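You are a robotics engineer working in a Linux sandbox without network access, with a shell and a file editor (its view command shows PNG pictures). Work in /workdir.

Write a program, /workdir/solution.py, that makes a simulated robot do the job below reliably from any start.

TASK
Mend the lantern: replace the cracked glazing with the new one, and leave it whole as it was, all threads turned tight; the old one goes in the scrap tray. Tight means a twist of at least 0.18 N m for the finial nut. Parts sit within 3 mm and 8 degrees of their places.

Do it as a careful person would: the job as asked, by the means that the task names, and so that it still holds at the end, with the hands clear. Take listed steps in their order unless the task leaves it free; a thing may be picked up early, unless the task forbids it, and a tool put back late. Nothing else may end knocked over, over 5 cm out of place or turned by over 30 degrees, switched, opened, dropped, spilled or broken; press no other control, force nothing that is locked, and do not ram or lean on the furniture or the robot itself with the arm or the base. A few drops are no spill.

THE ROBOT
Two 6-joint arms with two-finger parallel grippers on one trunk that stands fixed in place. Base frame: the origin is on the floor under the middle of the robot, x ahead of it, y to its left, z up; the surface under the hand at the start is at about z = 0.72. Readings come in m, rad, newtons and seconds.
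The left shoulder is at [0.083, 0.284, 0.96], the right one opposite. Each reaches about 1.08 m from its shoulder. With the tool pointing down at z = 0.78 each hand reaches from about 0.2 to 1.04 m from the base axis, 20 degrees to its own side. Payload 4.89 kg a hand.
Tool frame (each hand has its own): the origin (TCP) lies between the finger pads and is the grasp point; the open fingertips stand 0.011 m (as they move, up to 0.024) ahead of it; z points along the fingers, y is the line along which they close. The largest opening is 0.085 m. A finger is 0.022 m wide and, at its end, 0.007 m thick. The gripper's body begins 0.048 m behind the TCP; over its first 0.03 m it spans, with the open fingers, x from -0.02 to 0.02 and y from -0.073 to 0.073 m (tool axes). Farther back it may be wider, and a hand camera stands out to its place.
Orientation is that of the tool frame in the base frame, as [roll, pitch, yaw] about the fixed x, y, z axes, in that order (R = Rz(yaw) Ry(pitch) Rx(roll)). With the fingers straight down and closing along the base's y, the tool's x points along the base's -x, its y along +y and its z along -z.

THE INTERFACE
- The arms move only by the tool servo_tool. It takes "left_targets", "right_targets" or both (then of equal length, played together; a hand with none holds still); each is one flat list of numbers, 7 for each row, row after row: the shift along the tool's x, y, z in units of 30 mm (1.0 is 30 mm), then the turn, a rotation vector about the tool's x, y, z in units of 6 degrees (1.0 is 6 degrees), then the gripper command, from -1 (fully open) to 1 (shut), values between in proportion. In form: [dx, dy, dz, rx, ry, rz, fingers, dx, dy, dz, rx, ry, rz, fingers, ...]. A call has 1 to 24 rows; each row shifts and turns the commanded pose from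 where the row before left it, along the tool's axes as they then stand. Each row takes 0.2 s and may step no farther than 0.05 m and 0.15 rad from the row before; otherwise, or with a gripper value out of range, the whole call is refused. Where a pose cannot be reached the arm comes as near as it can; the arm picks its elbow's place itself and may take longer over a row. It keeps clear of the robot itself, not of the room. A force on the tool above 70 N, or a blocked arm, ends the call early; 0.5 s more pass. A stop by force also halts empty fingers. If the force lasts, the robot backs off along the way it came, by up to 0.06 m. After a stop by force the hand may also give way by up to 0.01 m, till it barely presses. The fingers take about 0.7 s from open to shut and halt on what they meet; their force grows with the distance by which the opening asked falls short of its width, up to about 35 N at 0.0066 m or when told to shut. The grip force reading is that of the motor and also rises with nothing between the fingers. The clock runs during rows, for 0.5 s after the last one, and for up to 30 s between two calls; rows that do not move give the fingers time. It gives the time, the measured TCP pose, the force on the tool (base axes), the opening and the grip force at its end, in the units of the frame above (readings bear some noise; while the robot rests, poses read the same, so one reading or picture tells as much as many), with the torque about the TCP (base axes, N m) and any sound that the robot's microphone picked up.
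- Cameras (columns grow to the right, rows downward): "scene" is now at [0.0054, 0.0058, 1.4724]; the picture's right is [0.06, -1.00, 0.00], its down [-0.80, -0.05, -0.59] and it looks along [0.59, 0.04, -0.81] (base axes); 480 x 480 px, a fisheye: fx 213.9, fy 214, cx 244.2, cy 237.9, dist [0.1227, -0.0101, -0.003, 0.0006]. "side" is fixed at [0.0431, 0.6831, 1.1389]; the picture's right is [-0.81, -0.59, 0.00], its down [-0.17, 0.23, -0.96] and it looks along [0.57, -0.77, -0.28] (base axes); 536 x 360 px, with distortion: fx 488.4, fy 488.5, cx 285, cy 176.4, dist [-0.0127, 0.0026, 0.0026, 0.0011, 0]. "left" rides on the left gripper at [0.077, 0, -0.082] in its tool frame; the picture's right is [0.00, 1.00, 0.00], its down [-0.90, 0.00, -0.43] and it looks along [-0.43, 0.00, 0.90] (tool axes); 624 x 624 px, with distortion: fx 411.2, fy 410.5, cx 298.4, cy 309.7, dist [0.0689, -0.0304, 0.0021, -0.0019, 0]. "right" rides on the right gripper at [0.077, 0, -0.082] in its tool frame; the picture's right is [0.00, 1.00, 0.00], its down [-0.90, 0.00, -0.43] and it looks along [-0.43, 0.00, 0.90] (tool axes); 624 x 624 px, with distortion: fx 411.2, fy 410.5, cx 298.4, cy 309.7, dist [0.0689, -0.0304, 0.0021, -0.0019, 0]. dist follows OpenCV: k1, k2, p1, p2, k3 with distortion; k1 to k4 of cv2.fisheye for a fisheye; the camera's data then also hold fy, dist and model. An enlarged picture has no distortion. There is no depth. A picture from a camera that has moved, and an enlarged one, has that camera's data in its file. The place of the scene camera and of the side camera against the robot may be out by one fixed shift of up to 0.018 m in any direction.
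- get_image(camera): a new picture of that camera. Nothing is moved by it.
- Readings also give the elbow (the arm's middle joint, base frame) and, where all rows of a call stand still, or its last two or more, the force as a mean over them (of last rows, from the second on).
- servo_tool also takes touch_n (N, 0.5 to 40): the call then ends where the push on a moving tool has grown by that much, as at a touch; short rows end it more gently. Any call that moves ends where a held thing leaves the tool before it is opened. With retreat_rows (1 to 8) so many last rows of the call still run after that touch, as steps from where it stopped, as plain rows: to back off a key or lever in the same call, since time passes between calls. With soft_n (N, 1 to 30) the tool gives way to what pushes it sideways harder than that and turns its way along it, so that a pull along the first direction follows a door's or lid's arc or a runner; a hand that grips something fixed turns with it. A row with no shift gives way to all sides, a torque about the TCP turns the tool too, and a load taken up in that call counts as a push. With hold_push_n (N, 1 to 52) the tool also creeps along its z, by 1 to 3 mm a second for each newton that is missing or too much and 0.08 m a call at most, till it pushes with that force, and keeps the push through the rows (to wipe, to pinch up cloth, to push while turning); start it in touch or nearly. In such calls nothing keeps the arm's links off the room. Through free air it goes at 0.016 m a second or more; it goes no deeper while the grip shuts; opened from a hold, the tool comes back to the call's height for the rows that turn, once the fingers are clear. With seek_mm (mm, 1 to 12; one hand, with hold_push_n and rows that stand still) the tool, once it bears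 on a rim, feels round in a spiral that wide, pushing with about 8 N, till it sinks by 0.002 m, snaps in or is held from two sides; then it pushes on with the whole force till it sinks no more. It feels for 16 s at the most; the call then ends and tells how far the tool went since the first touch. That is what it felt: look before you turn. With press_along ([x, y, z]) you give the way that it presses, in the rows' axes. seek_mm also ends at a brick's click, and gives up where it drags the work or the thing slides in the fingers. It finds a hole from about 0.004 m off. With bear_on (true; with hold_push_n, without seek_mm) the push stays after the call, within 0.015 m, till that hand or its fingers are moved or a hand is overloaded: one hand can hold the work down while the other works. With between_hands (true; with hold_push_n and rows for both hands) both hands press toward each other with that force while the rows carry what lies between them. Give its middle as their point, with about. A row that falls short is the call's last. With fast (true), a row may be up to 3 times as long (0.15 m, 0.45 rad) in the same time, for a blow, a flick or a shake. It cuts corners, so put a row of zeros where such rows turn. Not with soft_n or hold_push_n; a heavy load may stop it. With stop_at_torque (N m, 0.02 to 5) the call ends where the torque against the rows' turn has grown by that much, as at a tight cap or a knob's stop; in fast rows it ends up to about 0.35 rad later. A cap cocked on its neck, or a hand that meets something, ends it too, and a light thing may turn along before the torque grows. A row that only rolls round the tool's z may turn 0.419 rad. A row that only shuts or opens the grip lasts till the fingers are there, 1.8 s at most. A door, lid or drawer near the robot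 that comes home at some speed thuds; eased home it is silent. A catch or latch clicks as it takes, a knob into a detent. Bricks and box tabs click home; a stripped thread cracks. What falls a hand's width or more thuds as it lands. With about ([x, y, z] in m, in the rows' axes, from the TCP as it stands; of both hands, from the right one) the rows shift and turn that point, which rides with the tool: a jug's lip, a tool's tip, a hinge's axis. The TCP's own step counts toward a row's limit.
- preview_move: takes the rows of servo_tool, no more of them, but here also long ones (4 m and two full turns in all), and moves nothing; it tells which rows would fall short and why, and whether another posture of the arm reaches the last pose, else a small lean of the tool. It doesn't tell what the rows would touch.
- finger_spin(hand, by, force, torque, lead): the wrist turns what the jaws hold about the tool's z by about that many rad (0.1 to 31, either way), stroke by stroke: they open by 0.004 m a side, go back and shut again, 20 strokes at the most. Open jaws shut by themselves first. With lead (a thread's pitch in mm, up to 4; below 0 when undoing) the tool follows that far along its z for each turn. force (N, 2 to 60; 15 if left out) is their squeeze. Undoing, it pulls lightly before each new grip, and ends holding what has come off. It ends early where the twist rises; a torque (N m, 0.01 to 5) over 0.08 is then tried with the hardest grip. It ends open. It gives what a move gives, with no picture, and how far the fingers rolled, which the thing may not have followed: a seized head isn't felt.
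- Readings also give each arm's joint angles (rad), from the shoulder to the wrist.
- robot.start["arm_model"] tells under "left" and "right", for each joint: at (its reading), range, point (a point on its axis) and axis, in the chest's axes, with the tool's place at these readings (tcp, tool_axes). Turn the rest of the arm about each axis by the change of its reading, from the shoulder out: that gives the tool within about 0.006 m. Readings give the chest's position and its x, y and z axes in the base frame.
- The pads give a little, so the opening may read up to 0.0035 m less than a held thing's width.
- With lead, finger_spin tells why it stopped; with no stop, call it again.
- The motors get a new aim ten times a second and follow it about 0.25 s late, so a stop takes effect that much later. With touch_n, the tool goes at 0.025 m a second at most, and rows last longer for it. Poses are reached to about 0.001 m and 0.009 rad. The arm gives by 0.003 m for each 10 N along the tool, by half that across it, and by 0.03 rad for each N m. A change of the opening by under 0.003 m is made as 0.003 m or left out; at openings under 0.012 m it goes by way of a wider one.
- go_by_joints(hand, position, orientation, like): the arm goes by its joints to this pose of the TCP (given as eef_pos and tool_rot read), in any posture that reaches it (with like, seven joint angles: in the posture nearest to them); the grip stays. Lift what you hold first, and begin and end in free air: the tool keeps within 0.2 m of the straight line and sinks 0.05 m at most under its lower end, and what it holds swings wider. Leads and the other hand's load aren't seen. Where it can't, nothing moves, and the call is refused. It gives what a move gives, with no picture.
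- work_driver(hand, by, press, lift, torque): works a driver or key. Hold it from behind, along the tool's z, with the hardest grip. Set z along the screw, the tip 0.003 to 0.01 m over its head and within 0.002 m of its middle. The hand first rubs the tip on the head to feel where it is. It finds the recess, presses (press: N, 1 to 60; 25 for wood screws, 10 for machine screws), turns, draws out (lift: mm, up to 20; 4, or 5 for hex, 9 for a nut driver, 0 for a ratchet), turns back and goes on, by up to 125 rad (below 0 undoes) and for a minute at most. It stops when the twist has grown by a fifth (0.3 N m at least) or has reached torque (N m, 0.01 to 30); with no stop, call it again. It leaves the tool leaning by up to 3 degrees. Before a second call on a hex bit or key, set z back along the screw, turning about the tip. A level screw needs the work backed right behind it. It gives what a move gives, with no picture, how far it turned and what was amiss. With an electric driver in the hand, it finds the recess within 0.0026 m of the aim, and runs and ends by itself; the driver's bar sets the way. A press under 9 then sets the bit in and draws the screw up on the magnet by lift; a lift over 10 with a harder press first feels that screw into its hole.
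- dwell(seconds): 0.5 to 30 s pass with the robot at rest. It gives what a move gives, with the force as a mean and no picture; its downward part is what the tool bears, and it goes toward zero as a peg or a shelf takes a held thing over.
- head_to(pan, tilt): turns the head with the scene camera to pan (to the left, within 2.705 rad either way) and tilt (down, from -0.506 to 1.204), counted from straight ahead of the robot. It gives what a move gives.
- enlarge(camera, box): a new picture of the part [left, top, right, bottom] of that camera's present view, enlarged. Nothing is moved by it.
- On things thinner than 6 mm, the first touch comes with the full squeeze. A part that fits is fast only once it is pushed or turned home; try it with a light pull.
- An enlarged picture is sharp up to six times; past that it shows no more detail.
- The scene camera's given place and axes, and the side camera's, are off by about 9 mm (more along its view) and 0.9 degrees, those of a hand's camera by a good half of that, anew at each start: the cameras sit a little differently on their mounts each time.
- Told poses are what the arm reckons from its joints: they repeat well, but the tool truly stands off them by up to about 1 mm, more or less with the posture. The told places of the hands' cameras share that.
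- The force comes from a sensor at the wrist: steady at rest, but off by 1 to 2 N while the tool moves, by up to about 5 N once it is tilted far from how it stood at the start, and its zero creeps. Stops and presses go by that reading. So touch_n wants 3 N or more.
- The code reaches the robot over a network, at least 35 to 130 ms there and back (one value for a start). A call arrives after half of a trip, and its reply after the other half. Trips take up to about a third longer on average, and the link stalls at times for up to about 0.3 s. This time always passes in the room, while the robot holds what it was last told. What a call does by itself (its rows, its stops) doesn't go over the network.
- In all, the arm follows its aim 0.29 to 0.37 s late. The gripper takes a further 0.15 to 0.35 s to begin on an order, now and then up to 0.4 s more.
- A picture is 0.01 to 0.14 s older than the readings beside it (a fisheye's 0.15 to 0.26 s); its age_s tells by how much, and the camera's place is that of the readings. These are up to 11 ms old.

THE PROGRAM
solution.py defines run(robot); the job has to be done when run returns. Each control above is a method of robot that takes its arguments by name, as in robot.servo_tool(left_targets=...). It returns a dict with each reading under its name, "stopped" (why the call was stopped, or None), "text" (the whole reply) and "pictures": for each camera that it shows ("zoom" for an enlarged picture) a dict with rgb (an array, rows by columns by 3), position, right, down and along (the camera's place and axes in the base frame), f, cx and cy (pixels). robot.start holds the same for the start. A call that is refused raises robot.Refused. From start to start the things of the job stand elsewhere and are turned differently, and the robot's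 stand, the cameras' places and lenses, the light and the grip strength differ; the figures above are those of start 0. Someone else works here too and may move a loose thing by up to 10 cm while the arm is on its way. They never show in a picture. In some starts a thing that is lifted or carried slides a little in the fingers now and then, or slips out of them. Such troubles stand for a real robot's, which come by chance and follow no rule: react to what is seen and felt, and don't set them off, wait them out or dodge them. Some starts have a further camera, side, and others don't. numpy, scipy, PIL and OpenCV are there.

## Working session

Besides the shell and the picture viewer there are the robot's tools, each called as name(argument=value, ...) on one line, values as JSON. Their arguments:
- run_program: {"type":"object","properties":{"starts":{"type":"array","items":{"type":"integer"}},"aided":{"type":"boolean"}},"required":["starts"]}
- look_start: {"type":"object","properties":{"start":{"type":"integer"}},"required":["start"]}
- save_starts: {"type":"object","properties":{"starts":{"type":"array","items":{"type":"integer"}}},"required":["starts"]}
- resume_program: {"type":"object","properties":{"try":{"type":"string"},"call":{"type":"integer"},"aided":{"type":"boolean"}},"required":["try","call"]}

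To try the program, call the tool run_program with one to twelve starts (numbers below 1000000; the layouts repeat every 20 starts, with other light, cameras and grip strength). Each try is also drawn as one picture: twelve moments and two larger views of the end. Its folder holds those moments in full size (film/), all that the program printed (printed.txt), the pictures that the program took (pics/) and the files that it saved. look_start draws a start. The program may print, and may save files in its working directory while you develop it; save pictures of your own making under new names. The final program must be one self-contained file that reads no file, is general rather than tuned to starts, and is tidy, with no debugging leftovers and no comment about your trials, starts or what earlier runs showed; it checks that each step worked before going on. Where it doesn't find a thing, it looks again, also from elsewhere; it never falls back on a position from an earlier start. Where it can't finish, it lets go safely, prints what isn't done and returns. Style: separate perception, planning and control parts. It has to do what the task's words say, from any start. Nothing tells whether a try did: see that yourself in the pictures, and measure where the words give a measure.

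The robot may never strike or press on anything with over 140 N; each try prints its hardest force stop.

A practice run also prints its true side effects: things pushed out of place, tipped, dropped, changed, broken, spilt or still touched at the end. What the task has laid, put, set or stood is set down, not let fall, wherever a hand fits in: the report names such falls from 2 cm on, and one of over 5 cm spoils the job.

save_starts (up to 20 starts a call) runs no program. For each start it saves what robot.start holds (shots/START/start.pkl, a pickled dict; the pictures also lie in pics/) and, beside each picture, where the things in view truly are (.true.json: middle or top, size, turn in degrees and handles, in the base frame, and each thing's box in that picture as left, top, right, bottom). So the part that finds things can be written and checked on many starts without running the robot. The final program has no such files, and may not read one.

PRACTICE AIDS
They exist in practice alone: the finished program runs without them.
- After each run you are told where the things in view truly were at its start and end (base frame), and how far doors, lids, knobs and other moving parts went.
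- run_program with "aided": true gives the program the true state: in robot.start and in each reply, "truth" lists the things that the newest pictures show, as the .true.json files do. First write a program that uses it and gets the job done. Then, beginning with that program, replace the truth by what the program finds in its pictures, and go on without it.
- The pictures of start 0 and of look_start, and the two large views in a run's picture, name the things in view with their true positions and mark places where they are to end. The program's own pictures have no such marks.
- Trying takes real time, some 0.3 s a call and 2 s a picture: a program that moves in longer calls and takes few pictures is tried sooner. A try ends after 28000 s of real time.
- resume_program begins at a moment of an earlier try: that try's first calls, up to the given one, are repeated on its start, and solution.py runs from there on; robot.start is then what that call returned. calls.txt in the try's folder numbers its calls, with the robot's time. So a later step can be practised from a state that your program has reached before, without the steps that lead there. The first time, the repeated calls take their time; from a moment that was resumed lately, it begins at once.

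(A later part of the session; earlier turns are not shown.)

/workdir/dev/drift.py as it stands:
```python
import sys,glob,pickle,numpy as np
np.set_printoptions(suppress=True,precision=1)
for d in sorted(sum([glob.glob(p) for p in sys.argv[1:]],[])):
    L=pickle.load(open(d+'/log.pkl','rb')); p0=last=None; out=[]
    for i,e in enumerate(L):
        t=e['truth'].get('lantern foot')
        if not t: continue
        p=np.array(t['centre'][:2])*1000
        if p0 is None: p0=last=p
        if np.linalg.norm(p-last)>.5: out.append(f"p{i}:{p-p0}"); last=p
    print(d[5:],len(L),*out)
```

View /workdir/v/end025.png

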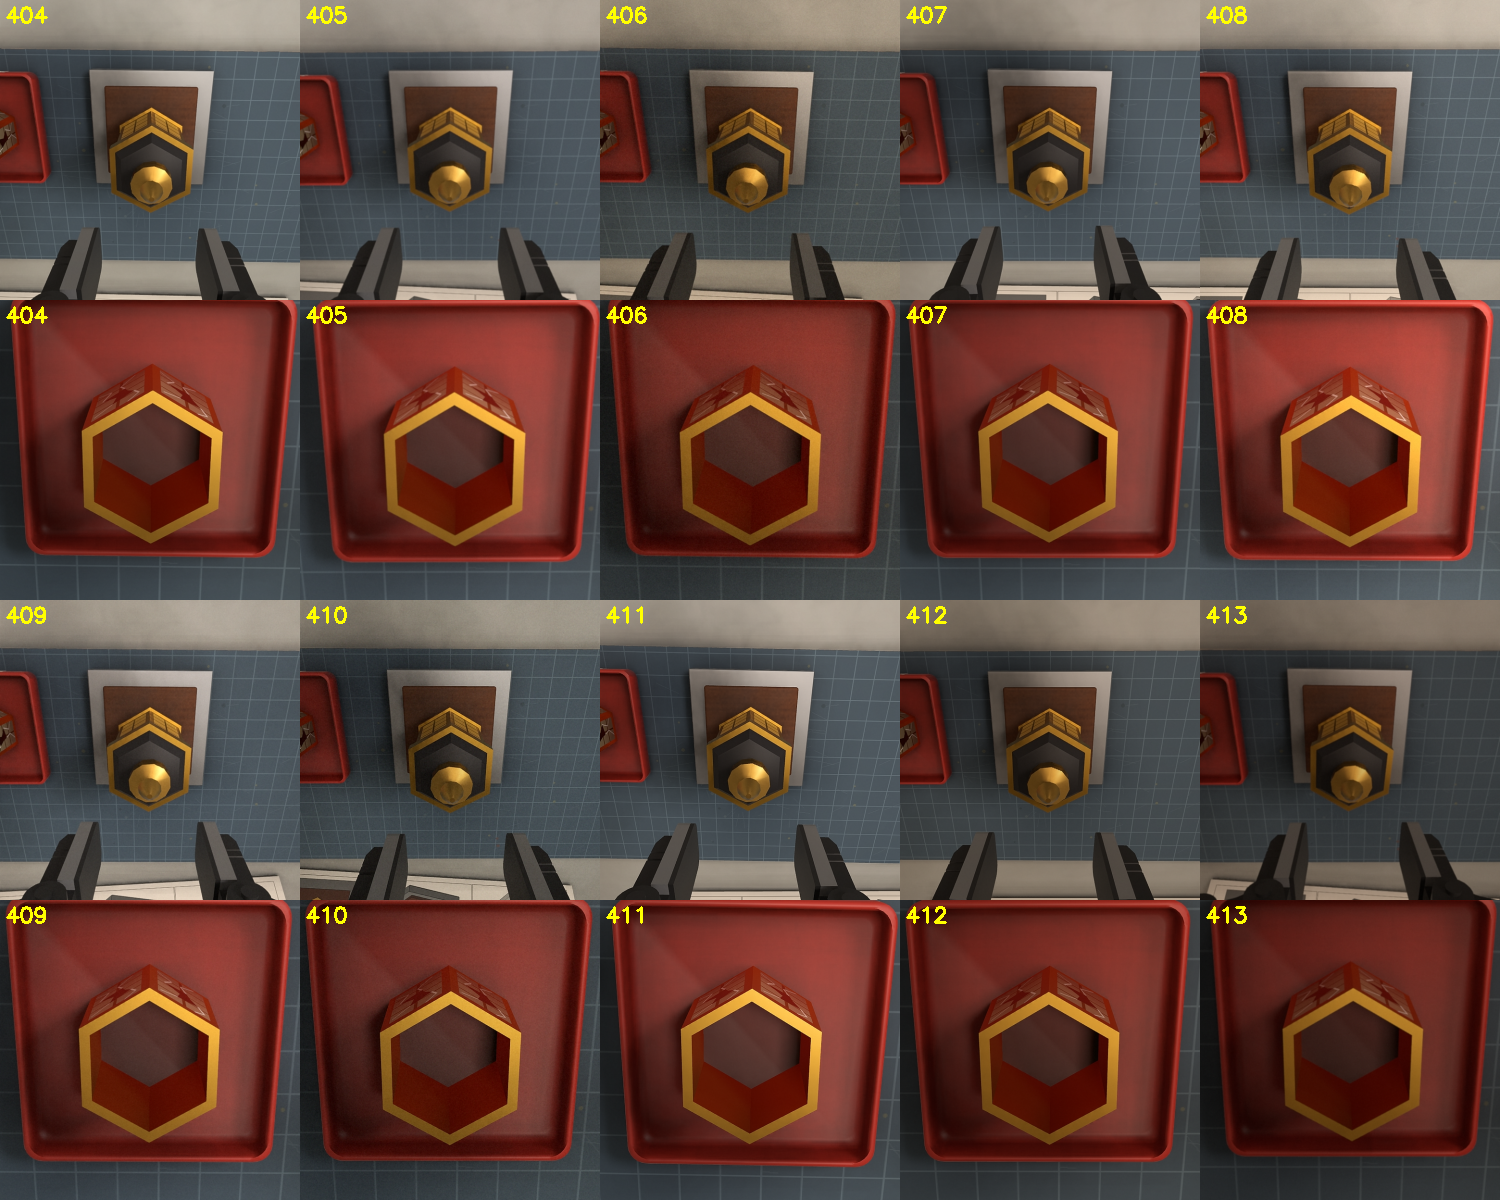

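```bash
cd /workdir; python3 dev/drift.py 'runs/023_*' 'runs/024_*'; cat dev/harness.py
```

```text
023_start300 99 p94:[0. 1.]
023_start301 106 p96:[-1.  0.] p101:[-1. -1.]
023_start302 107 p102:[1. 0.]
023_start303 130 p18:[-1.  1.]
023_start304 193 p188:[0. 1.]
023_start305 144 p108:[-1.  1.]
023_start306 91 p86:[1. 0.]
023_start307 85 p49:[1. 2.] p75:[1. 1.] p80:[1. 2.]
023_start308 84 p79:[0. 1.]
023_start309 85 p80:[ 0. -2.]
023_start310 84 p18:[ 0. -1.]
023_start311 91 p86:[-1.  0.]
024_start312 84 p79:[ 0. -1.]
024_start313 92 p87:[-1.  1.]
024_start314 92 p18:[ 0. -1.] p87:[ 0. -2.]
024_start315 114
024_start316 84 p18:[-1.  0.] p79:[-2.  1.]
024_start317 84 p18:[ 0. -2.] p79:[ 0. -3.]
024_start318 100 p77:[0. 1.] p78:[0. 0.]
024_start319 84 p18:[-2.  1.] p79:[-3.  2.]
024_start320 85 p18:[-1.  0.] p25:[-1. -1.] p80:[-2. -2.]
024_start321 84
024_start322 101 p18:[0. 1.] p28:[-1.  1.] p96:[-2.  1.]
024_start323 85 p25:[0. 1.]


# ---- development harness ----
import pickle as _pickle, contextlib as _ctx, traceback as _tb, time as _time, sys as _sys
_LOG=[]; _S={}
np.set_printoptions(suppress=True,precision=1,linewidth=200)
_NAMES={NUT:'finial nut',ROOF:'lantern roof',OLD_GLAZING:'cracked glazing',NEW_GLAZING:'new glazing',FOOT:'lantern foot',TRAY:'scrap tray'}
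def _where(n=3):
    return '<'.join([f.name for f in _tb.extract_stack() if f.name[0] not in '_<' and f.name not in('call','look','play','run','attempt','wrapper')][::-1][:n])
class _Spy:
    def __init__(s,r): s._r=r; s.start=r.start; s.Refused=r.Refused; s.T={}
    def __getattr__(s,name):
        f=getattr(s._r,name)
        def call(**kw):
            try: r=f(**kw)
            except s.Refused as e: print('   REFUSED',name,_where(),e); raise
            T={x['name']:x for x in r.get('truth',[])}; s.T.update(T); _S['n']=_S.get('n',0)+1
            j=_S.get('job')
            if name=='enlarge':
                pic=dict(r['pictures']['zoom']); pic['rgb']=cv2.imencode('.png',pic['rgb'])[1]; me=j.camera.mount_error; a=j.arm
                _LOG.append(dict(tag=_where(2),side=kw['camera'],pos=a.tool.p,rot=a.tool.R,width=a.opening,pic=pic,truth=T,me=(me.p,me.R)))
            if name=='servo_tool':
                d='left' if 'left_targets' in kw else 'right'; opt={k:v for k,v in kw.items() if 'targets' not in k}
                heard=[x for x in r['text'].split('\n') if 'heard' in x]
                if r['stopped'] and 'lower' not in _where() or heard or 'seek_mm' in opt or np.linalg.norm(r[d+'_wrist_force'])>5 :
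                    print(f"   c{_S['n']} t{r['t']} {_where()} {r[d+'_eef_pos']} F{r[d+'_wrist_force']} T{r[d+'_torque'][2]} w{r[d+'_width']}",(r['stopped'] or '')[:90],heard or '')
            if name=='preview_move' and 'every' not in r['text']: print('   preview',_where(),r['text'][:120])
            return r
        return call
def _err(thing,pose):
    t=_S['spy'].T.get(_NAMES[thing])
    return '' if not t or pose is None else f"err {(pose.p-t['centre'])*1000} tilt {t['tilt']}"
def _fmt(p): return 'None' if p is None else f"{p.p*1000} lean {np.degrees(p.lean):.1f} yaw {np.degrees(p.yaw):.1f}"
def _wrap(o,name,after):
    f=getattr(o,name) if not isinstance(o,dict) else o[name]
    def wrapper(*a,**k):
        t=_time.process_time(); r=f(*a,**k); after(a,r,_time.process_time()-t); return r
    o.__setitem__(name,wrapper) if isinstance(o,dict) else setattr(o,name,wrapper)
_wrap(globals(),'fit_shape',lambda a,r,t:_S.__setitem__('q',r.quality))
_wrap(Job,'see',lambda a,r,t:print(f"p{len(_LOG)-1} c{_S['n']} see {a[1].name} [{_where(2)}] q{_S['q']:.2f} {_fmt(r)} {_err(a[1],r)}"))
_wrap(Job,'scan',lambda a,r,t:print(f"p{len(_LOG)-1} c{_S['n']} scan {a[1].name} q{_S.get('bq',0):.2f} {_fmt(r)} {_err(a[1],r)} cpu {t:.1f}"))
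_wrap(globals(),'best_fit',lambda a,r,t:_S.__setitem__('bq',r.quality))
def _lag(a,r,t):
    w=_where(2)
    if 0: print('   lag',w,(a[0].aim.p-a[0].tool.p)*1000,turn_vector(a[0].aim.R@a[0].tool.R.T)*1000)
_wrap(Arm,'move',_lag)
_wrap(HandCamera,'measure_hold',lambda a,r,t:print(f"p{len(_LOG)-1} c{_S['n']} hold {a[1].name} [{_where(3)[11:]}] q{_S['q']:.2f}",None if r is None else f"{r.p*1000} lean {180-np.degrees(r.lean):.1f} at {(a[0].arm.tool@r).p*1000} {_err(a[1],a[0].arm.tool@r)}"))
_wrap(Job,'lower',lambda a,r,t:print(f"lower {a[0].arm.thing.name} [{_where(1)}] off {(a[0].arm.held_pose.p-a[1].p)*1000}"))
_wrap(Job,'calibrate',lambda a,r,t:print('calibrated',a[0].arm.side,a[0].camera.mount_error.p*1000,_fmt(a[0].bench.poses[FOOT]),_err(FOOT,a[0].bench.poses[FOOT])))
def _app(f):
    def wrapper(j,th,pose,g):
        tool=pose@g.hold.inverse(); w=g.hold(th.waist*Z); r=best_rest(th,g)
        print(f"grip {th.name} {j.arm.side} usual {g.usual} play {g.play*1000:.0f} slant {np.degrees(slant(tool)):.0f} head {np.degrees(heading(tool)):.0f} w {g.width*1000:.0f} across {w[0]*1000:.0f} depth {(finger_tip(g.width)-w[2])*1000:.0f} rest {r and round(np.degrees(r[1].lean))} room {j.planner(th).room(tool,np.concatenate([hand_boxes(g.width+g.play),gripper_boxes(g.width)]))*1000:.1f}")
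        return f(j,th,pose,g)
    return wrapper
Job.approach=_app(Job.approach)
_wrap(Job,'plan_carry',lambda a,r,t:print(f"carry {a[0].arm.thing.name} to {_fmt(r[0])} slant {np.degrees(slant(r[1])):.0f} axis {r[1].axis} of {len(a[1])}"))
_wrap(globals(),'recognise_tipped',lambda a,r,t:print(f"p{len(_LOG)-1} tipped {a[1].name} views {len(a[0])} q{r.quality:.2f} {_fmt(r.pose)} {_err(a[1],r.pose)} cpu {t:.0f}"))
_wrap(Job,'__init__',lambda a,r,t:_S.__setitem__('job',a[0]))
_run=run
def run(robot):
    _S['spy']=_Spy(robot)
    try:
        with open('out.txt','w') as f, _ctx.redirect_stdout(f):
            try: globals().get('_experiment',_run)(_S['spy'])
            except Exception: _tb.print_exc(file=f)
    finally: _pickle.dump(_LOG,open('log.pkl','wb'))
    lines=open('out.txt').read().split('\n')
    print('\n'.join(l[:130] for l in lines if l.startswith(('Trouble','Giving','Trace','EXP  ','The lantern','Not done')))[-1500:])
def _drag(f):
    def wrapper(j,th,pose):
        print(f"EXP  push {th.name} {_fmt(pose)}"); return f(j,th,pose)
    return wrapper
Job.push_out=_drag(Job.push_out)
_wrap(Planner,'pushes',lambda a,r,t:print('pushes',len(r),r and (r[0][0].p*1000,r[0][1]*1000,np.degrees([slant(r[0][0]),heading(r[0][0])])),f'cpu {t:.0f}'))
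_wrap(Job,'measure_bench',lambda a,r,t:print(f"leaflet q{_S['q']:.2f}",_fmt(a[0].bench.leaflet),'mat',_fmt(a[0].bench.mat)))
```

```bash
cd /workdir; cut -c1-220 runs/024_start319/out.txt | head -150
```

```text
leaflet q0.91 [787.2  13.8 718.6] lean 0.0 yaw -1.8 mat [628.3 -48.8 729. ] lean 0.0 yaw -0.8
p4 c20 scan lantern q0.72 [580.2 -49.4 804.8] lean 0.1 yaw 179.1 err [-9.8  0.6  5.8] tilt 0 cpu 8.0
calibrated right [0.9 1.9 5.1] [587.9 -49.  799.3] lean 0.0 yaw -179.9 err [-2.1  1.   0.3] tilt 0
leaflet q0.88 [792.6  17.8 720.6] lean 0.0 yaw -0.9 mat [635.3 -48.8 729.3] lean 0.0 yaw -0.1
p12 c45 scan scrap tray q0.88 [ 588.4 -216.3  740.3] lean 0.0 yaw 0.2 err [-1.6 -1.3  0.3] tilt 0 cpu 0.1
p14 c50 scan new glazing q0.93 [632.   85.  758.6] lean 0.3 yaw 46.0 err [-3.   1.   1.6] tilt 0 cpu 1.0
p15 c54 see lantern [still_there<hover_over] q0.82 [587.9 -49.2 799.5] lean 0.1 yaw -180.0 err [-2.1  0.8  0.5] tilt 0
grip finial nut right usual True play 16 slant 0 head 0 w 25 across 0 depth 5 rest 0 room 2.5
p16 c61 see finial nut [approach<close_in] q0.84 [587.9 -49.3 875.9] lean 0.2 yaw -165.0 err [-2.1  0.7  1.9] tilt 0
p17 c63 see finial nut [approach<close_in] q0.88 [588.3 -49.3 874.9] lean 0.3 yaw -164.2 err [-1.7  0.7  0.9] tilt 0
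   c80 t98.1 roll<undo<pick [0.588, -0.0491, 0.8908] F[4.0, -0.7, 3.3] T-0.03 w0.0252  
   c107 t152.0 strain<comes_free<undo [0.5878, -0.0487, 0.8939] F[0.4, 0.7, -8.5] T0.02 w0.0252  
p18 c120 hold finial nut [pick<put_aside] q0.95 [-0.7  0.3 13.1] lean 0.0 at [587.1 -49.  904.1] err [-0.9  0.   1.1] tilt 0
carry finial nut to [ 697.4 -146.6  744.3] lean 0.0 yaw 179.9 slant 0 axis [ 0.  0. -1.] of 879
p19 c126 hold finial nut [set_down<park] q0.83 [ 1.1  0.  13.2] lean 0.2 at [ 695.5 -147.4  805. ] err [-1.5  0.6  1. ] tilt 1
p20 c128 hold finial nut [lower<set_down] q0.91 [ 1.7  0.2 12.5] lean 0.1 at [ 697.1 -146.9  745.2] err [-1.9  1.1  1.2] tilt 0
lower finial nut [set_down] off [-0.3 -0.2  0.9]
p21 c131 see finial nut [still_there<let_go] q0.88 [ 696.7 -146.9  745.5] lean 0.2 yaw 179.8 err [-2.3  1.1  1.5] tilt 0
p22 c137 see lantern [still_there<hover_over] q0.85 [586.1 -48.7 799.7] lean 0.1 yaw -179.9 err [-1.9  0.3  0.7] tilt 0
grip roof right usual True play 16 slant 0 head 0 w 56 across 0 depth 7 rest 0 room 2.0
p23 c144 see roof [approach<close_in] q0.70 [586.8 -48.5 846.7] lean 0.3 yaw -179.9 err [-1.2  0.5  0.7] tilt 0
p24 c146 see roof [approach<close_in] q0.72 [587.  -48.7 846.4] lean 0.3 yaw -179.9 err [-1.   0.3  0.4] tilt 0
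p25 c151 hold roof [pick<put_aside] q0.73 [ 0.4  0.3 11.8] lean 0.2 at [587.4 -48.1 917.8] err [-1.6  0.9  0.8] tilt 0
carry roof to [ 437.3 -246.4  733.3] lean 0.0 yaw 179.9 slant 0 axis [ 0.  0. -1.] of 783
p26 c158 hold roof [set_down<park] q0.70 [ 0.4  0.3 12.2] lean 0.2 at [ 436.9 -246.8  792. ] err [-1.1  0.2  0. ] tilt 1
p27 c160 hold roof [lower<set_down] q0.69 [ 0.9  0.2 11.8] lean 0.4 at [ 436.6 -246.5  733.6] err [-1.4  0.5  0.6] tilt 0
lower roof [set_down] off [-0.8 -0.1  0.3]
p28 c163 see roof [still_there<let_go] q0.74 [ 436.6 -246.3  733.5] lean 0.4 yaw 180.0 err [-0.4  0.7  0.5] tilt 0
p29 c169 see lantern [still_there<hover_over] q0.88 [585.8 -48.2 799.9] lean 0.1 yaw -179.9 err [-2.2  0.8  0.9] tilt 0
grip cracked glazing right usual True play 16 slant 0 head 0 w 50 across 0 depth -1 rest 0 room 12.0
p30 c176 see cracked glazing [approach<close_in] q0.97 [586.8 -48.3 811.5] lean 0.3 yaw -179.7 err [-1.2  0.7  0.5] tilt 0
p31 c178 see cracked glazing [approach<close_in] q0.92 [586.9 -48.4 811.6] lean 0.3 yaw -179.7 err [-1.1  0.6  0.6] tilt 0
p32 c183 hold cracked glazing [pick<take] q0.85 [ 0.   0.1 22.3] lean 0.1 at [586.4 -48.9 925. ] err [-1.6  0.1  1. ] tilt 0
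carry cracked glazing to [ 588.4 -216.3  761.3] lean 0.0 yaw -179.8 slant 0 axis [ 0.  0. -1.] of 6
p33 c188 see scrap tray [still_there<hover_over] q0.85 [ 589.1 -213.5  740.3] lean 0.0 yaw -0.1 err [0.1 1.5 0.3] tilt 0
p34 c190 hold cracked glazing [set_down<scrap] q0.85 [-0.7  0.5 22.1] lean 0.1 at [ 590.5 -213.6  821.3] err [-0.5  0.4  0.3] tilt 0
p35 c192 hold cracked glazing [lower<set_down] q0.89 [-0.5  0.2 22.4] lean 0.0 at [ 587.6 -213.6  761.5] err [-1.4  0.4  0.5] tilt 0
lower cracked glazing [set_down] off [-1.4 -0.1  0.2]
p36 c195 see cracked glazing [still_there<let_go] q0.90 [ 588.3 -213.6  761.4] lean 0.2 yaw -179.8 err [-0.7  0.4  0.4] tilt 0
p37 c196 see scrap tray [still_there<is_scrapped] q0.90 [ 592.3 -213.9  740.3] lean 0.0 yaw -0.1 err [3.3 1.1 0.3] tilt 0
p38 c197 see cracked glazing [still_there<is_scrapped] q0.91 [ 588.3 -213.6  761.4] lean 0.2 yaw -179.8 err [-0.7  0.4  0.4] tilt 0
p39 c204 see new glazing [still_there<hover_over] q0.89 [632.   85.  758.3] lean 0.2 yaw 45.9 err [-2.   1.   1.3] tilt 0
grip new glazing right usual True play 16 slant 0 head -14 w 50 across 0 depth -1 rest 0 room 28.4
p40 c211 see new glazing [approach<close_in] q0.88 [632.8  84.9 757.7] lean 0.2 yaw 45.9 err [-1.2  0.9  0.7] tilt 0
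p41 c213 see new glazing [approach<close_in] q0.86 [633.1  85.  757.4] lean 0.3 yaw 45.9 err [-0.9  1.   0.4] tilt 0
p42 c218 hold new glazing [pick<take] q0.89 [ 0.8  0.2 21.5] lean 0.5 at [632.5  84.9 925.3] err [-1.5  0.9  0.3] tilt 0
carry new glazing to [585.8 -48.2 811.9] lean 0.1 yaw 60.1 slant 0 axis [ 0.  0. -1.] of 6
p43 c223 see lantern [still_there<hover_over] q0.87 [586.  -48.5 800. ] lean 0.0 yaw -179.9 err [-2.   0.5  1. ] tilt 0
p44 c224 hold new glazing [seat<put_on] q0.85 [ 1.   0.3 21.8] lean 0.5 at [586.4 -47.9 924.6] err [-1.6  0.1  0.6] tilt 0
p45 c226 see lantern [still_there<seat] q0.72 [586.3 -48.6 800.1] lean 0.0 yaw -180.0 err [-1.7  0.4  1.1] tilt 0
p46 c227 hold new glazing [seat<put_on] q0.83 [ 1.1  0.1 21.7] lean 0.5 at [585.9 -48.7 828.3] err [-1.1  0.3  1.3] tilt 0
p47 c229 see lantern [still_there<seat] q0.73 [586.5 -48.6 799.9] lean 0.0 yaw -179.9 err [-1.5  0.4  0.9] tilt 0
p48 c231 hold new glazing [lower<seat] q0.82 [ 0.6  0.3 21.7] lean 0.6 at [586.7 -48.4 811.6] err [-1.3  0.6  0.6] tilt 0
lower new glazing [seat] off [ 0.2  0.2 -0.3]
p49 c234 see new glazing [still_there<let_go] q0.96 [586.5 -48.4 811.5] lean 0.4 yaw 59.9 err [-1.5  0.6  0.5] tilt 0
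p50 c235 see lantern [still_there<confirm_seated] q0.81 [586.4 -48.6 799.9] lean 0.0 yaw 180.0 err [-1.6  0.4  0.9] tilt 0
p51 c236 see new glazing [still_there<confirm_seated] q0.97 [586.5 -48.4 811.5] lean 0.4 yaw 59.9 err [-1.5  0.6  0.5] tilt 0
p52 c242 see roof [still_there<hover_over] q0.70 [ 435.5 -245.8  734.2] lean 0.2 yaw 180.0 err [-1.5  1.2  1.2] tilt 0
grip roof right usual True play 16 slant 0 head -0 w 56 across 0 depth 7 rest 0 room 63.9
p53 c249 see roof [approach<close_in] q0.73 [ 436.4 -246.2  733.4] lean 0.4 yaw 180.0 err [-0.6  0.8  0.4] tilt 0
p54 c251 see roof [approach<close_in] q0.66 [ 436.7 -246.3  733.3] lean 0.5 yaw 180.0 err [-0.3  0.7  0.3] tilt 0
p55 c256 hold roof [pick<take] q0.65 [ 0.   0.3 10.4] lean 0.3 at [ 436.2 -246.   917.8] err [-0.8  1.   0.8] tilt 0
carry roof to [586.4 -48.6 846.9] lean 0.0 yaw 180.0 slant 0 axis [ 0. -0. -1.] of 6
p56 c261 see lantern [still_there<hover_over] q0.87 [586.2 -48.4 800. ] lean 0.1 yaw -180.0 err [-1.8  0.6  1. ] tilt 0
p57 c262 hold roof [seat<put_on] q0.67 [-0.1  0.1  9.8] lean 0.3 at [586.  -48.2 917.7] err [-1.   0.8  0.7] tilt 0
p58 c264 see lantern [still_there<seat] q0.84 [586.2 -48.4 799.9] lean 0.0 yaw -179.9 err [-1.8  0.6  0.9] tilt 0
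p59 c265 hold roof [seat<put_on] q0.66 [-0.2  0.3 10.4] lean 0.5 at [587.  -48.2 893.1] err [-1.   0.8  1.1] tilt 0
p60 c267 see lantern [still_there<seat] q0.83 [586.1 -48.4 799.9] lean 0.0 yaw -179.9 err [-1.9  0.6  0.9] tilt 0
p61 c269 hold roof [lower<seat] q0.64 [-0.   0.5 10.9] lean 0.5 at [586.5 -47.9 846.5] err [-1.5  1.1  0.5] tilt 0
lower roof [seat] off [ 0.4  0.5 -0.3]
p62 c272 see roof [still_there<let_go] q0.72 [586.4 -47.9 846.7] lean 0.3 yaw -179.9 err [-1.6  1.1  0.7] tilt 0
p63 c273 see lantern [still_there<confirm_seated] q0.81 [586.1 -48.2 799.9] lean 0.0 yaw -180.0 err [-1.9  0.8  0.9] tilt 0
p64 c274 see roof [still_there<confirm_seated] q0.71 [586.3 -47.9 846.6] lean 0.3 yaw -179.9 err [-1.7  1.1  0.6] tilt 0
p65 c280 see finial nut [still_there<hover_over] q0.92 [ 695.7 -146.5  747.4] lean 0.1 yaw -179.9 err [-3.3  1.5  3.4] tilt 0
grip finial nut right usual True play 16 slant 0 head 0 w 25 across 0 depth 5 rest 0 room 31.4
p66 c287 see finial nut [approach<close_in] q0.90 [ 696.9 -146.9  745.3] lean 0.1 yaw 179.9 err [-2.1  1.1  1.3] tilt 0
p67 c289 see finial nut [approach<close_in] q0.97 [ 696.9 -147.1  745.3] lean 0.1 yaw 179.5 err [-2.1  0.9  1.3] tilt 0
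p68 c294 hold finial nut [pick<take] q0.83 [-1.2  0.1 12.9] lean 0.4 at [ 697.4 -147.6  902.6] err [-1.6  0.4  0.6] tilt 0
carry finial nut to [586.1 -48.2 874.9] lean 0.0 yaw -180.0 slant 0 axis [ 0. -0. -1.] of 12
p69 c299 see lantern [still_there<hover_over] q0.77 [586.  -48.2 799.8] lean 0.1 yaw 180.0 err [-2.   0.8  0.8] tilt 0
p70 c300 hold finial nut [seat<fasten] q0.81 [-1.3  0.4 12.9] lean 0.5 at [585.6 -48.1 903.6] err [-1.4  0.9  0.6] tilt 0
p71 c302 see lantern [still_there<seat] q0.80 [586.  -48.4 799.6] lean 0.1 yaw -180.0 err [-2.   0.6  0.6] tilt 0
p72 c303 hold finial nut [seat<fasten] q0.80 [-1.1  0.4 12.6] lean 0.5 at [585.4 -48.3 895.2] err [-1.6  0.7  1.2] tilt 0
p73 c305 see lantern [still_there<seat] q0.79 [586.1 -48.3 799.7] lean 0.1 yaw -180.0 err [-1.9  0.7  0.7] tilt 0
p74 c307 hold finial nut [lower<seat] q0.77 [-1.2  0.2 12.7] lean 0.9 at [586.4 -48.6 881. ] err [-1.6  0.4  1. ] tilt 0
lower finial nut [seat] off [ 0.2 -0.3  0.3]
p75 c310 see finial nut [still_there<let_go] q0.90 [586.4 -48.4 881.3] lean 0.3 yaw -179.9 err [-1.6  0.6  1.3] tilt 0
p76 c316 see finial nut [still_there<hover_over] q0.83 [586.  -48.4 882.2] lean 0.1 yaw 179.6 err [-2.   0.6  2.2] tilt 0
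grip finial nut right usual True play 16 slant 0 head -0 w 25 across 0 depth 5 rest 0 room 8.7
p77 c323 see finial nut [approach<close_in] q0.91 [586.4 -48.4 881.2] lean 0.3 yaw 179.7 err [-1.6  0.6  1.2] tilt 0
p78 c325 see finial nut [approach<close_in] q0.92 [586.6 -48.5 881. ] lean 0.4 yaw -179.4 err [-1.4  0.5  1. ] tilt 0
   c330 t407.6 roll<run_down<fasten [0.587, -0.0501, 0.8922] F[2.1, -5.6, 0.3] T0.02 w0.0252  
   c335 t420.7 roll<run_down<fasten [0.5866, -0.0496, 0.8917] F[2.2, -5.8, 1.4] T0.03 w0.0252  
   c340 t434.4 roll<run_down<fasten [0.5864, -0.0492, 0.891] F[2.7, -4.3, 1.3] T0.02 w0.0252  
   c367 t503.6 roll<run_down<fasten [0.5863, -0.0479, 0.8877] F[0.1, 0.1, 0.2] T-0.09 w0.0252 stopped in row 8 (right hand): the torque grew by the amount asked; the commanded pose is  
p79 c382 see lantern [still_there<confirm_seated] q0.87 [584.4 -47.2 800.2] lean 0.1 yaw 179.8 err [-2.6  0.8  1.2] tilt 0
p80 c383 see finial nut [still_there<confirm_seated] q0.82 [585.3 -48.3 876.5] lean 1.0 yaw -173.1 err [-1.7 -0.3  2.5] tilt 0
p81 c389 see scrap tray [still_there<hover_over] q0.82 [ 588.9 -213.1  740.3] lean 0.0 yaw -0.0 err [-0.1  0.9  0.3] tilt 0
p82 c392 see cracked glazing [still_there<hover_over] q0.96 [ 587.  -212.9  762.3] lean 0.1 yaw -179.8 err [-2.   1.1  1.3] tilt 0
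p83 c395 see lantern [still_there<hover_over] q0.77 [584.2 -47.3 799.6] lean 0.1 yaw 179.8 err [-2.8  0.7  0.6] tilt 0
The lantern is mended; its nut stood a twist of 0.32 N m.
```

```bash
cd /workdir; for s in 024_start317 024_start314 024_start320 023_start309; do echo == $s; grep -E "calibrated|see lantern \[still_there<(hover|confirm)|finial nut \[approach|roll<|hold .*\[pick" runs/$s/out.txt | cut -c1-150; done
```

```text
== 024_start317
calibrated right [ 1.   0.2 -5.3] [489.6  -1.1 798.9] lean 0.0 yaw -0.1 err [-0.4 -1.1 -0.1] tilt 0
p15 c61 see lantern [still_there<hover_over] q0.81 [489.8  -1.  798.8] lean 0.0 yaw -0.0 err [-0.2 -1.  -0.2] tilt 0
p16 c68 see finial nut [approach<close_in] q0.84 [488.8  -0.9 875.3] lean 0.4 yaw 14.8 err [-1.2 -0.9  1.3] tilt 0
p17 c70 see finial nut [approach<close_in] q0.89 [489.4  -1.  874.3] lean 0.1 yaw 14.9 err [-0.6 -1.   0.3] tilt 0
p18 c127 hold finial nut [pick<put_aside] q0.90 [ 0.2  0.7 14. ] lean 0.2 at [489.4  -2.8 903.5] err [ 0.4 -0.8 -0.5] tilt 0
p22 c146 see lantern [still_there<hover_over] q0.78 [489.3  -3.  798.8] lean 0.1 yaw -1.2 err [-0.7 -1.  -0.2] tilt 0
p25 c160 hold roof [pick<put_aside] q0.70 [ 0.2 -0.9 10.9] lean 0.2 at [489.1  -3.5 917.7] err [ 0.1 -0.5 -0.3] tilt 0
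p29 c177 see lantern [still_there<hover_over] q0.86 [489.4  -3.1 799. ] lean 0.0 yaw -1.1 err [-0.6 -1.1  0. ] tilt 0
p32 c191 hold cracked glazing [pick<take] q0.82 [ 0.2 -0.6 23.4] lean 0.2 at [489.3  -3.7 924.6] err [-0.7 -0.7 -0.4] tilt 0
p42 c229 hold new glazing [pick<take] q0.83 [-1.6 -1.  22.5] lean 0.2 at [424.  189.8 924.2] err [-0.  -1.2  0.2] tilt 0
p43 c234 see lantern [still_there<hover_over] q0.87 [489.4  -3.  799.3] lean 0.0 yaw -1.2 err [-0.6 -1.   0.3] tilt 0
p50 c246 see lantern [still_there<confirm_seated] q0.77 [489.3  -3.  799.5] lean 0.0 yaw -1.2 err [-0.7 -1.   0.5] tilt 0
p55 c267 hold roof [pick<take] q0.73 [-0.2 -0.6 11.1] lean 0.4 at [602.3  99.3 917.4] err [ 0.3 -0.7  0.4] tilt 0
p56 c272 see lantern [still_there<hover_over] q0.87 [489.5  -3.  799.3] lean 0.1 yaw -1.2 err [-0.5 -1.   0.3] tilt 0
p63 c284 see lantern [still_there<confirm_seated] q0.78 [489.5  -3.  799.4] lean 0.0 yaw -1.2 err [-0.5 -1.   0.4] tilt 0
p66 c298 see finial nut [approach<close_in] q0.88 [599.8 -99.5 745.1] lean 0.3 yaw -0.3 err [-1.2 -0.5  1.1] tilt 0
p67 c300 see finial nut [approach<close_in] q0.95 [600.  -99.5 744.9] lean 0.3 yaw -0.1 err [-1.  -0.5  0.9] tilt 0
p68 c305 hold finial nut [pick<take] q0.88 [-1.  -0.8 12.3] lean 0.5 at [ 600.4 -100.2  901.1] err [-0.6 -0.2  0.1] tilt 0
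p69 c310 see lantern [still_there<hover_over] q0.72 [489.1  -3.  798.4] lean 0.1 yaw -1.2 err [-0.9 -1.  -0.6] tilt 0
p77 c334 see finial nut [approach<close_in] q0.90 [489.2  -2.7 880.8] lean 0.0 yaw -1.1 err [-0.8 -0.7  0.8] tilt 0
p78 c336 see finial nut [approach<close_in] q0.88 [489.5  -2.4 880.4] lean 0.1 yaw -1.8 err [-0.5 -0.4  0.4] tilt 0
   c378 t468.2 roll<run_down<fasten [0.4895, -0.0027, 0.8874] F[0.5, 0.4, 0.5] T-0.12 w0.0251 stopped in row 9 (right hand): the torque grew by the am
p79 c393 see lantern [still_there<confirm_seated] q0.83 [489.3  -3.5 799.2] lean 0.1 yaw -1.3 err [-0.7 -0.5  0.2] tilt 0
p83 c405 see lantern [still_there<hover_over] q0.74 [489.3  -3.8 798.8] lean 0.1 yaw -1.2 err [-0.7 -0.8 -0.2] tilt 0
== 024_start314
calibrated right [-0.1  3.6 -4.3] [690.8  48.6 798.4] lean 0.0 yaw -0.4 err [ 0.8 -1.4 -0.6] tilt 0
p15 c63 see lantern [still_there<hover_over] q0.84 [691.   48.8 798.5] lean 0.0 yaw -0.3 err [ 1.  -1.2 -0.5] tilt 0
p16 c70 see finial nut [approach<close_in] q0.92 [690.9  48.6 874. ] lean 0.0 yaw 14.6 err [ 0.9 -1.4 -0. ] tilt 0
p17 c72 see finial nut [approach<close_in] q0.92 [690.6  48.7 873.6] lean 0.1 yaw 14.6 err [ 0.6 -1.3 -0.4] tilt 0
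p18 c129 hold finial nut [pick<put_aside] q0.86 [ 0.7  0.7 13.3] lean 0.1 at [690.8  47.4 903. ] err [ 0.8 -1.6 -0. ] tilt 0
p22 c146 see lantern [still_there<hover_over] q0.81 [690.7  47.7 798.4] lean 0.1 yaw -0.2 err [ 0.7 -1.3 -0.6] tilt 0
p25 c160 hold roof [pick<put_aside] q0.75 [-0.2 -0.5 10.4] lean 0.4 at [690.4  47.3 916.6] err [ 1.4 -1.7 -0.4] tilt 0
p29 c177 see lantern [still_there<hover_over] q0.87 [690.7  47.5 798.6] lean 0.1 yaw -0.3 err [ 0.7 -1.5 -0.4] tilt 0
p32 c192 hold cracked glazing [pick<take] q0.88 [ 0.6 -0.6 21.2] lean 0.2 at [690.   47.3 925.1] err [ 1.  -1.7 -0.9] tilt 0
p39 c215 see lantern [still_there<hover_over] q0.88 [690.8  56.8 797. ] lean 0.1 yaw 0.8 err [ 0.8  7.8 -2. ] tilt 0
calibrated left [-6.7  0.7 -1.5] [690.7  49.5 798.1] lean 0.0 yaw 0.5 err [ 0.7  0.5 -0.9] tilt 0
p49 c260 hold new glazing [pick<take] q0.94 [ 1.1 -0.  22.3] lean 0.4 at [727.7 240.  924.1] err [ 0.7 -0.  -0.9] tilt 0
p50 c265 see lantern [still_there<hover_over] q0.88 [690.7  49.8 798.2] lean 0.0 yaw 0.5 err [ 0.7  0.8 -0.8] tilt 0
p57 c278 see lantern [still_there<confirm_seated] q0.82 [690.8  49.4 798.5] lean 0.0 yaw 0.6 err [ 0.8  0.4 -0.5] tilt 0
p62 c302 hold roof [pick<take] q0.76 [ 0.1 -0.5 11.3] lean 0.3 at [ 540.9 -189.1  916.1] err [ 0.9 -1.1 -0.9] tilt 0
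p63 c307 see lantern [still_there<hover_over] q0.86 [690.4  47.7 798.4] lean 0.1 yaw -0.2 err [ 0.4 -1.3 -0.6] tilt 0
p70 c319 see lantern [still_there<confirm_seated] q0.80 [690.4  47.7 798.5] lean 0.0 yaw -0.3 err [ 0.4 -1.3 -0.5] tilt 0
p73 c333 see finial nut [approach<close_in] q0.90 [801.8 -49.3 744.4] lean 0.1 yaw -0.3 err [ 0.8 -1.3  0.4] tilt 0
p74 c335 see finial nut [approach<close_in] q0.97 [802.  -49.4 744.1] lean 0.1 yaw -0.0 err [ 1.  -1.4  0.1] tilt 0
p75 c340 hold finial nut [pick<take] q0.89 [-0.5 -0.6 11.4] lean 0.1 at [801.9 -50.4 901.7] err [ 0.9 -1.4 -0.3] tilt 0
p76 c345 see lantern [still_there<hover_over] q0.80 [690.8  47.9 798.5] lean 0.2 yaw -0.3 err [ 0.8 -1.1 -0.5] tilt 0
p85 c371 see finial nut [approach<close_in] q0.86 [690.3  47.6 880.3] lean 0.1 yaw -0.3 err [ 0.3 -1.4  0.3] tilt 0
p86 c373 see finial nut [approach<close_in] q0.92 [690.6  47.5 879.5] lean 0.1 yaw -0.2 err [ 0.6 -1.5 -0.5] tilt 0
   c410 t500.6 roll<run_down<fasten [0.6906, 0.048, 0.8872] F[4.7, 3.6, 2.1] T0.03 w0.0254  
   c417 t517.4 roll<run_down<fasten [0.6903, 0.0475, 0.8866] F[1.2, 0.2, 0.1] T-0.14 w0.0254 stopped in row 12 (right hand): the torque grew by the am
p87 c432 see lantern [still_there<confirm_seated] q0.81 [690.8  47.1 798.5] lean 0.1 yaw -0.4 err [ 0.8 -0.9 -0.5] tilt 0
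p91 c444 see lantern [still_there<hover_over] q0.85 [690.5  46.9 798.8] lean 0.1 yaw -0.4 err [ 0.5 -1.1 -0.2] tilt 0
== 024_start320
calibrated right [ 2.3 -0.4 -0.6] [489.2  48.6 799.7] lean 0.0 yaw -0.4 err [-0.8 -1.4  0.7] tilt 0
p15 c59 see lantern [still_there<hover_over] q0.85 [489.2  48.5 799.8] lean 0.1 yaw -0.4 err [-0.8 -1.5  0.8] tilt 0
p16 c66 see finial nut [approach<close_in] q0.91 [489.1  48.8 875.3] lean 0.1 yaw -15.1 err [-0.9 -1.2  1.3] tilt 0
p17 c68 see finial nut [approach<close_in] q0.88 [489.2  48.8 875.1] lean 0.2 yaw -16.2 err [-0.8 -1.2  1.1] tilt 0
p18 c125 hold finial nut [pick<put_aside] q0.93 [-0.4  0.3 12.1] lean 0.2 at [489.2  48.2 904.2] err [ 0.2 -0.8  1.2] tilt 0
p22 c143 see lantern [still_there<hover_over] q0.80 [488.6  48.3 799.7] lean 0.1 yaw -0.3 err [-0.4 -1.7  0.7] tilt 0
p25 c157 hold roof [pick<put_aside] q0.75 [-0.4 -0.3 11.4] lean 0.2 at [488.   47.3 918. ] err [-1.  -0.7  1. ] tilt 0
p29 c175 see lantern [still_there<hover_over] q0.88 [488.3  48.1 799.7] lean 0.1 yaw -0.3 err [-0.7 -0.9  0.7] tilt 0
p32 c189 hold cracked glazing [pick<take] q0.89 [-0.2  0.  22.7] lean 0.3 at [488.6  48.1 925.4] err [-0.4 -0.9  0.4] tilt 0
p42 c223 hold new glazing [pick<take] q0.95 [-1.2  0.1 21.6] lean 0.1 at [504.1 275.9 925.7] err [ 0.1 -1.1  0.7] tilt 0
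p43 c228 see lantern [still_there<hover_over] q0.87 [488.4  48.1 799.7] lean 0.0 yaw -0.3 err [-0.6 -0.9  0.7] tilt 0
p50 c240 see lantern [still_there<confirm_seated] q0.82 [488.5  48.2 800. ] lean 0.1 yaw -0.3 err [-0.5 -0.8  1. ] tilt 0
p55 c261 hold roof [pick<take] q0.73 [-0.7  0.2 10.7] lean 0.1 at [602.6 130.5 919.1] err [-0.4 -1.5  1.1] tilt 0
p56 c266 see lantern [still_there<hover_over] q0.90 [488.2  48.1 800. ] lean 0.0 yaw -0.3 err [-0.8 -0.9  1. ] tilt 0
p63 c278 see lantern [still_there<confirm_seated] q0.79 [488.4  48.  799.7] lean 0.0 yaw -0.3 err [-0.6 -1.   0.7] tilt 0
p66 c292 see finial nut [approach<close_in] q0.89 [599.9 -50.7 745.4] lean 0.1 yaw 0.0 err [-1.1 -1.7  1.4] tilt 0
p67 c294 see finial nut [approach<close_in] q0.95 [600.  -50.6 745.1] lean 0.1 yaw -0.5 err [-1.  -1.6  1.1] tilt 0
p68 c299 hold finial nut [pick<take] q0.90 [-0.3 -0.  12.2] lean 0.1 at [599.7 -50.1 903. ] err [-1.3 -1.1  1. ] tilt 0
p69 c304 see lantern [still_there<hover_over] q0.81 [488.3  47.8 799.9] lean 0.0 yaw -0.3 err [-0.7 -1.2  0.9] tilt 0
p78 c330 see finial nut [approach<close_in] q0.91 [488.   48.2 881.2] lean 0.1 yaw -0.3 err [-1.  -0.8  1.2] tilt 0
p79 c332 see finial nut [approach<close_in] q0.94 [488.1  48.  881.1] lean 0.1 yaw -0.3 err [-0.9 -1.   1.1] tilt 0
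   c374 t468.5 roll<run_down<fasten [0.4883, 0.0472, 0.8875] F[0.3, 0.3, 0.9] T-0.08 w0.0252 stopped in row 9 (right hand): the torque grew by the amo
p80 c388 see lantern [still_there<confirm_seated] q0.85 [487.6  46.5 799.4] lean 0.2 yaw -0.3 err [-0.4 -1.5  0.4] tilt 0
p84 c400 see lantern [still_there<hover_over] q0.83 [487.5  46.5 799.7] lean 0.1 yaw -0.3 err [-0.5 -1.5  0.7] tilt 0
== 023_start309
calibrated right [-0.7  3.8  6.8] [490.7  49.8 798.5] lean 0.0 yaw 0.1 err [ 0.7 -0.2 -0.5] tilt 0
p15 c56 see lantern [still_there<hover_over] q0.85 [490.7  49.6 798.4] lean 0.0 yaw 0.1 err [ 0.7 -0.4 -0.6] tilt 0
p16 c63 see finial nut [approach<close_in] q0.93 [490.6  49.7 873.9] lean 0.2 yaw -14.6 err [ 0.6 -0.3 -0.1] tilt 0
p17 c65 see finial nut [approach<close_in] q0.89 [490.5  49.5 873.6] lean 0.1 yaw -15.6 err [ 0.5 -0.5 -0.4] tilt 0
p18 c122 hold finial nut [pick<put_aside] q0.86 [ 0.8  0.9 12.2] lean 0.1 at [491.5  49.2 903.2] err [ 1.5 -0.8  0.2] tilt 0
p22 c140 see lantern [still_there<hover_over] q0.83 [490.9  49.5 798.5] lean 0.0 yaw 0.2 err [ 0.9 -0.5 -0.5] tilt 0
p25 c154 hold roof [pick<put_aside] q0.76 [ 0.5 -0.5 10.7] lean 0.3 at [491.1  49.5 916.6] err [ 1.1 -0.5 -0.4] tilt 0
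p29 c173 see lantern [still_there<hover_over] q0.90 [490.7  49.6 798.3] lean 0.0 yaw 0.2 err [ 0.7 -0.4 -0.7] tilt 0
p32 c187 hold cracked glazing [pick<take] q0.87 [ 0.4 -0.7 24.5] lean 0.2 at [490.7  49.1 922.1] err [ 0.7  0.1 -0.9] tilt 0
p42 c223 hold new glazing [pick<take] q0.96 [-0.2 -0.8 21.4] lean 0.3 at [526. 157. 925.] err [ 1. -0. -1.] tilt 0
p43 c228 see lantern [still_there<hover_over] q0.89 [491.   49.4 798.5] lean 0.0 yaw 0.2 err [ 1.  -0.6 -0.5] tilt 0
p50 c240 see lantern [still_there<confirm_seated] q0.81 [490.8  49.5 798.4] lean 0.0 yaw 0.2 err [ 0.8 -0.5 -0.6] tilt 0
p55 c261 hold roof [pick<take] q0.72 [-0.6 -0.3 11.5] lean 0.3 at [ 361.3 -189.2  917. ] err [ 1.3 -0.2 -0. ] tilt 0
p56 c266 see lantern [still_there<hover_over] q0.87 [490.9  49.3 798.6] lean 0.1 yaw 0.2 err [ 0.9 -0.7 -0.4] tilt 0
p63 c278 see lantern [still_there<confirm_seated] q0.83 [490.8  49.4 798.8] lean 0.0 yaw 0.2 err [ 0.8 -0.6 -0.2] tilt 0
p66 c292 see finial nut [approach<close_in] q0.91 [601.4 -47.4 744.1] lean 0.1 yaw -0.2 err [ 0.4 -0.4  0.1] tilt 0
p67 c294 see finial nut [approach<close_in] q0.97 [601.5 -47.4 743.6] lean 0.2 yaw 0.0 err [ 0.5 -0.4 -0.4] tilt 0
p68 c299 hold finial nut [pick<take] q0.91 [ 0.3 -0.4 13.5] lean 0.3 at [600.4 -47.5 901.1] err [ 0.4 -0.5  0.1] tilt 0
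p69 c306 see lantern [still_there<hover_over] q0.83 [491.1  49.3 798.8] lean 0.2 yaw 0.2 err [ 1.1 -0.7 -0.2] tilt 0
p78 c332 see finial nut [approach<close_in] q0.91 [490.8  48.7 880. ] lean 0.0 yaw 0.4 err [ 0.8 -0.3  0. ] tilt 0
p79 c334 see finial nut [approach<close_in] q0.92 [490.9  49.1 879.6] lean 0.1 yaw 0.8 err [ 0.9  0.1 -0.4] tilt 0
   c339 t403.5 roll<run_down<fasten [0.4907, 0.05, 0.8913] F[1.0, 6.5, -0.2] T0.03 w0.0253  
   c378 t502.6 roll<run_down<fasten [0.4906, 0.0485, 0.8866] F[0.3, 0.7, 0.3] T-0.1 w0.0253 stopped in row 11 (right hand): the torque grew by the amo
p80 c393 see lantern [still_there<confirm_seated] q0.84 [491.1  48.  798.5] lean 0.1 yaw -0.0 err [ 1.1 -0.  -0.5] tilt 0
p84 c405 see lantern [still_there<hover_over] q0.85 [490.9  47.9 798.6] lean 0.1 yaw 0.0 err [ 0.9 -0.1 -0.4] tilt 0
```

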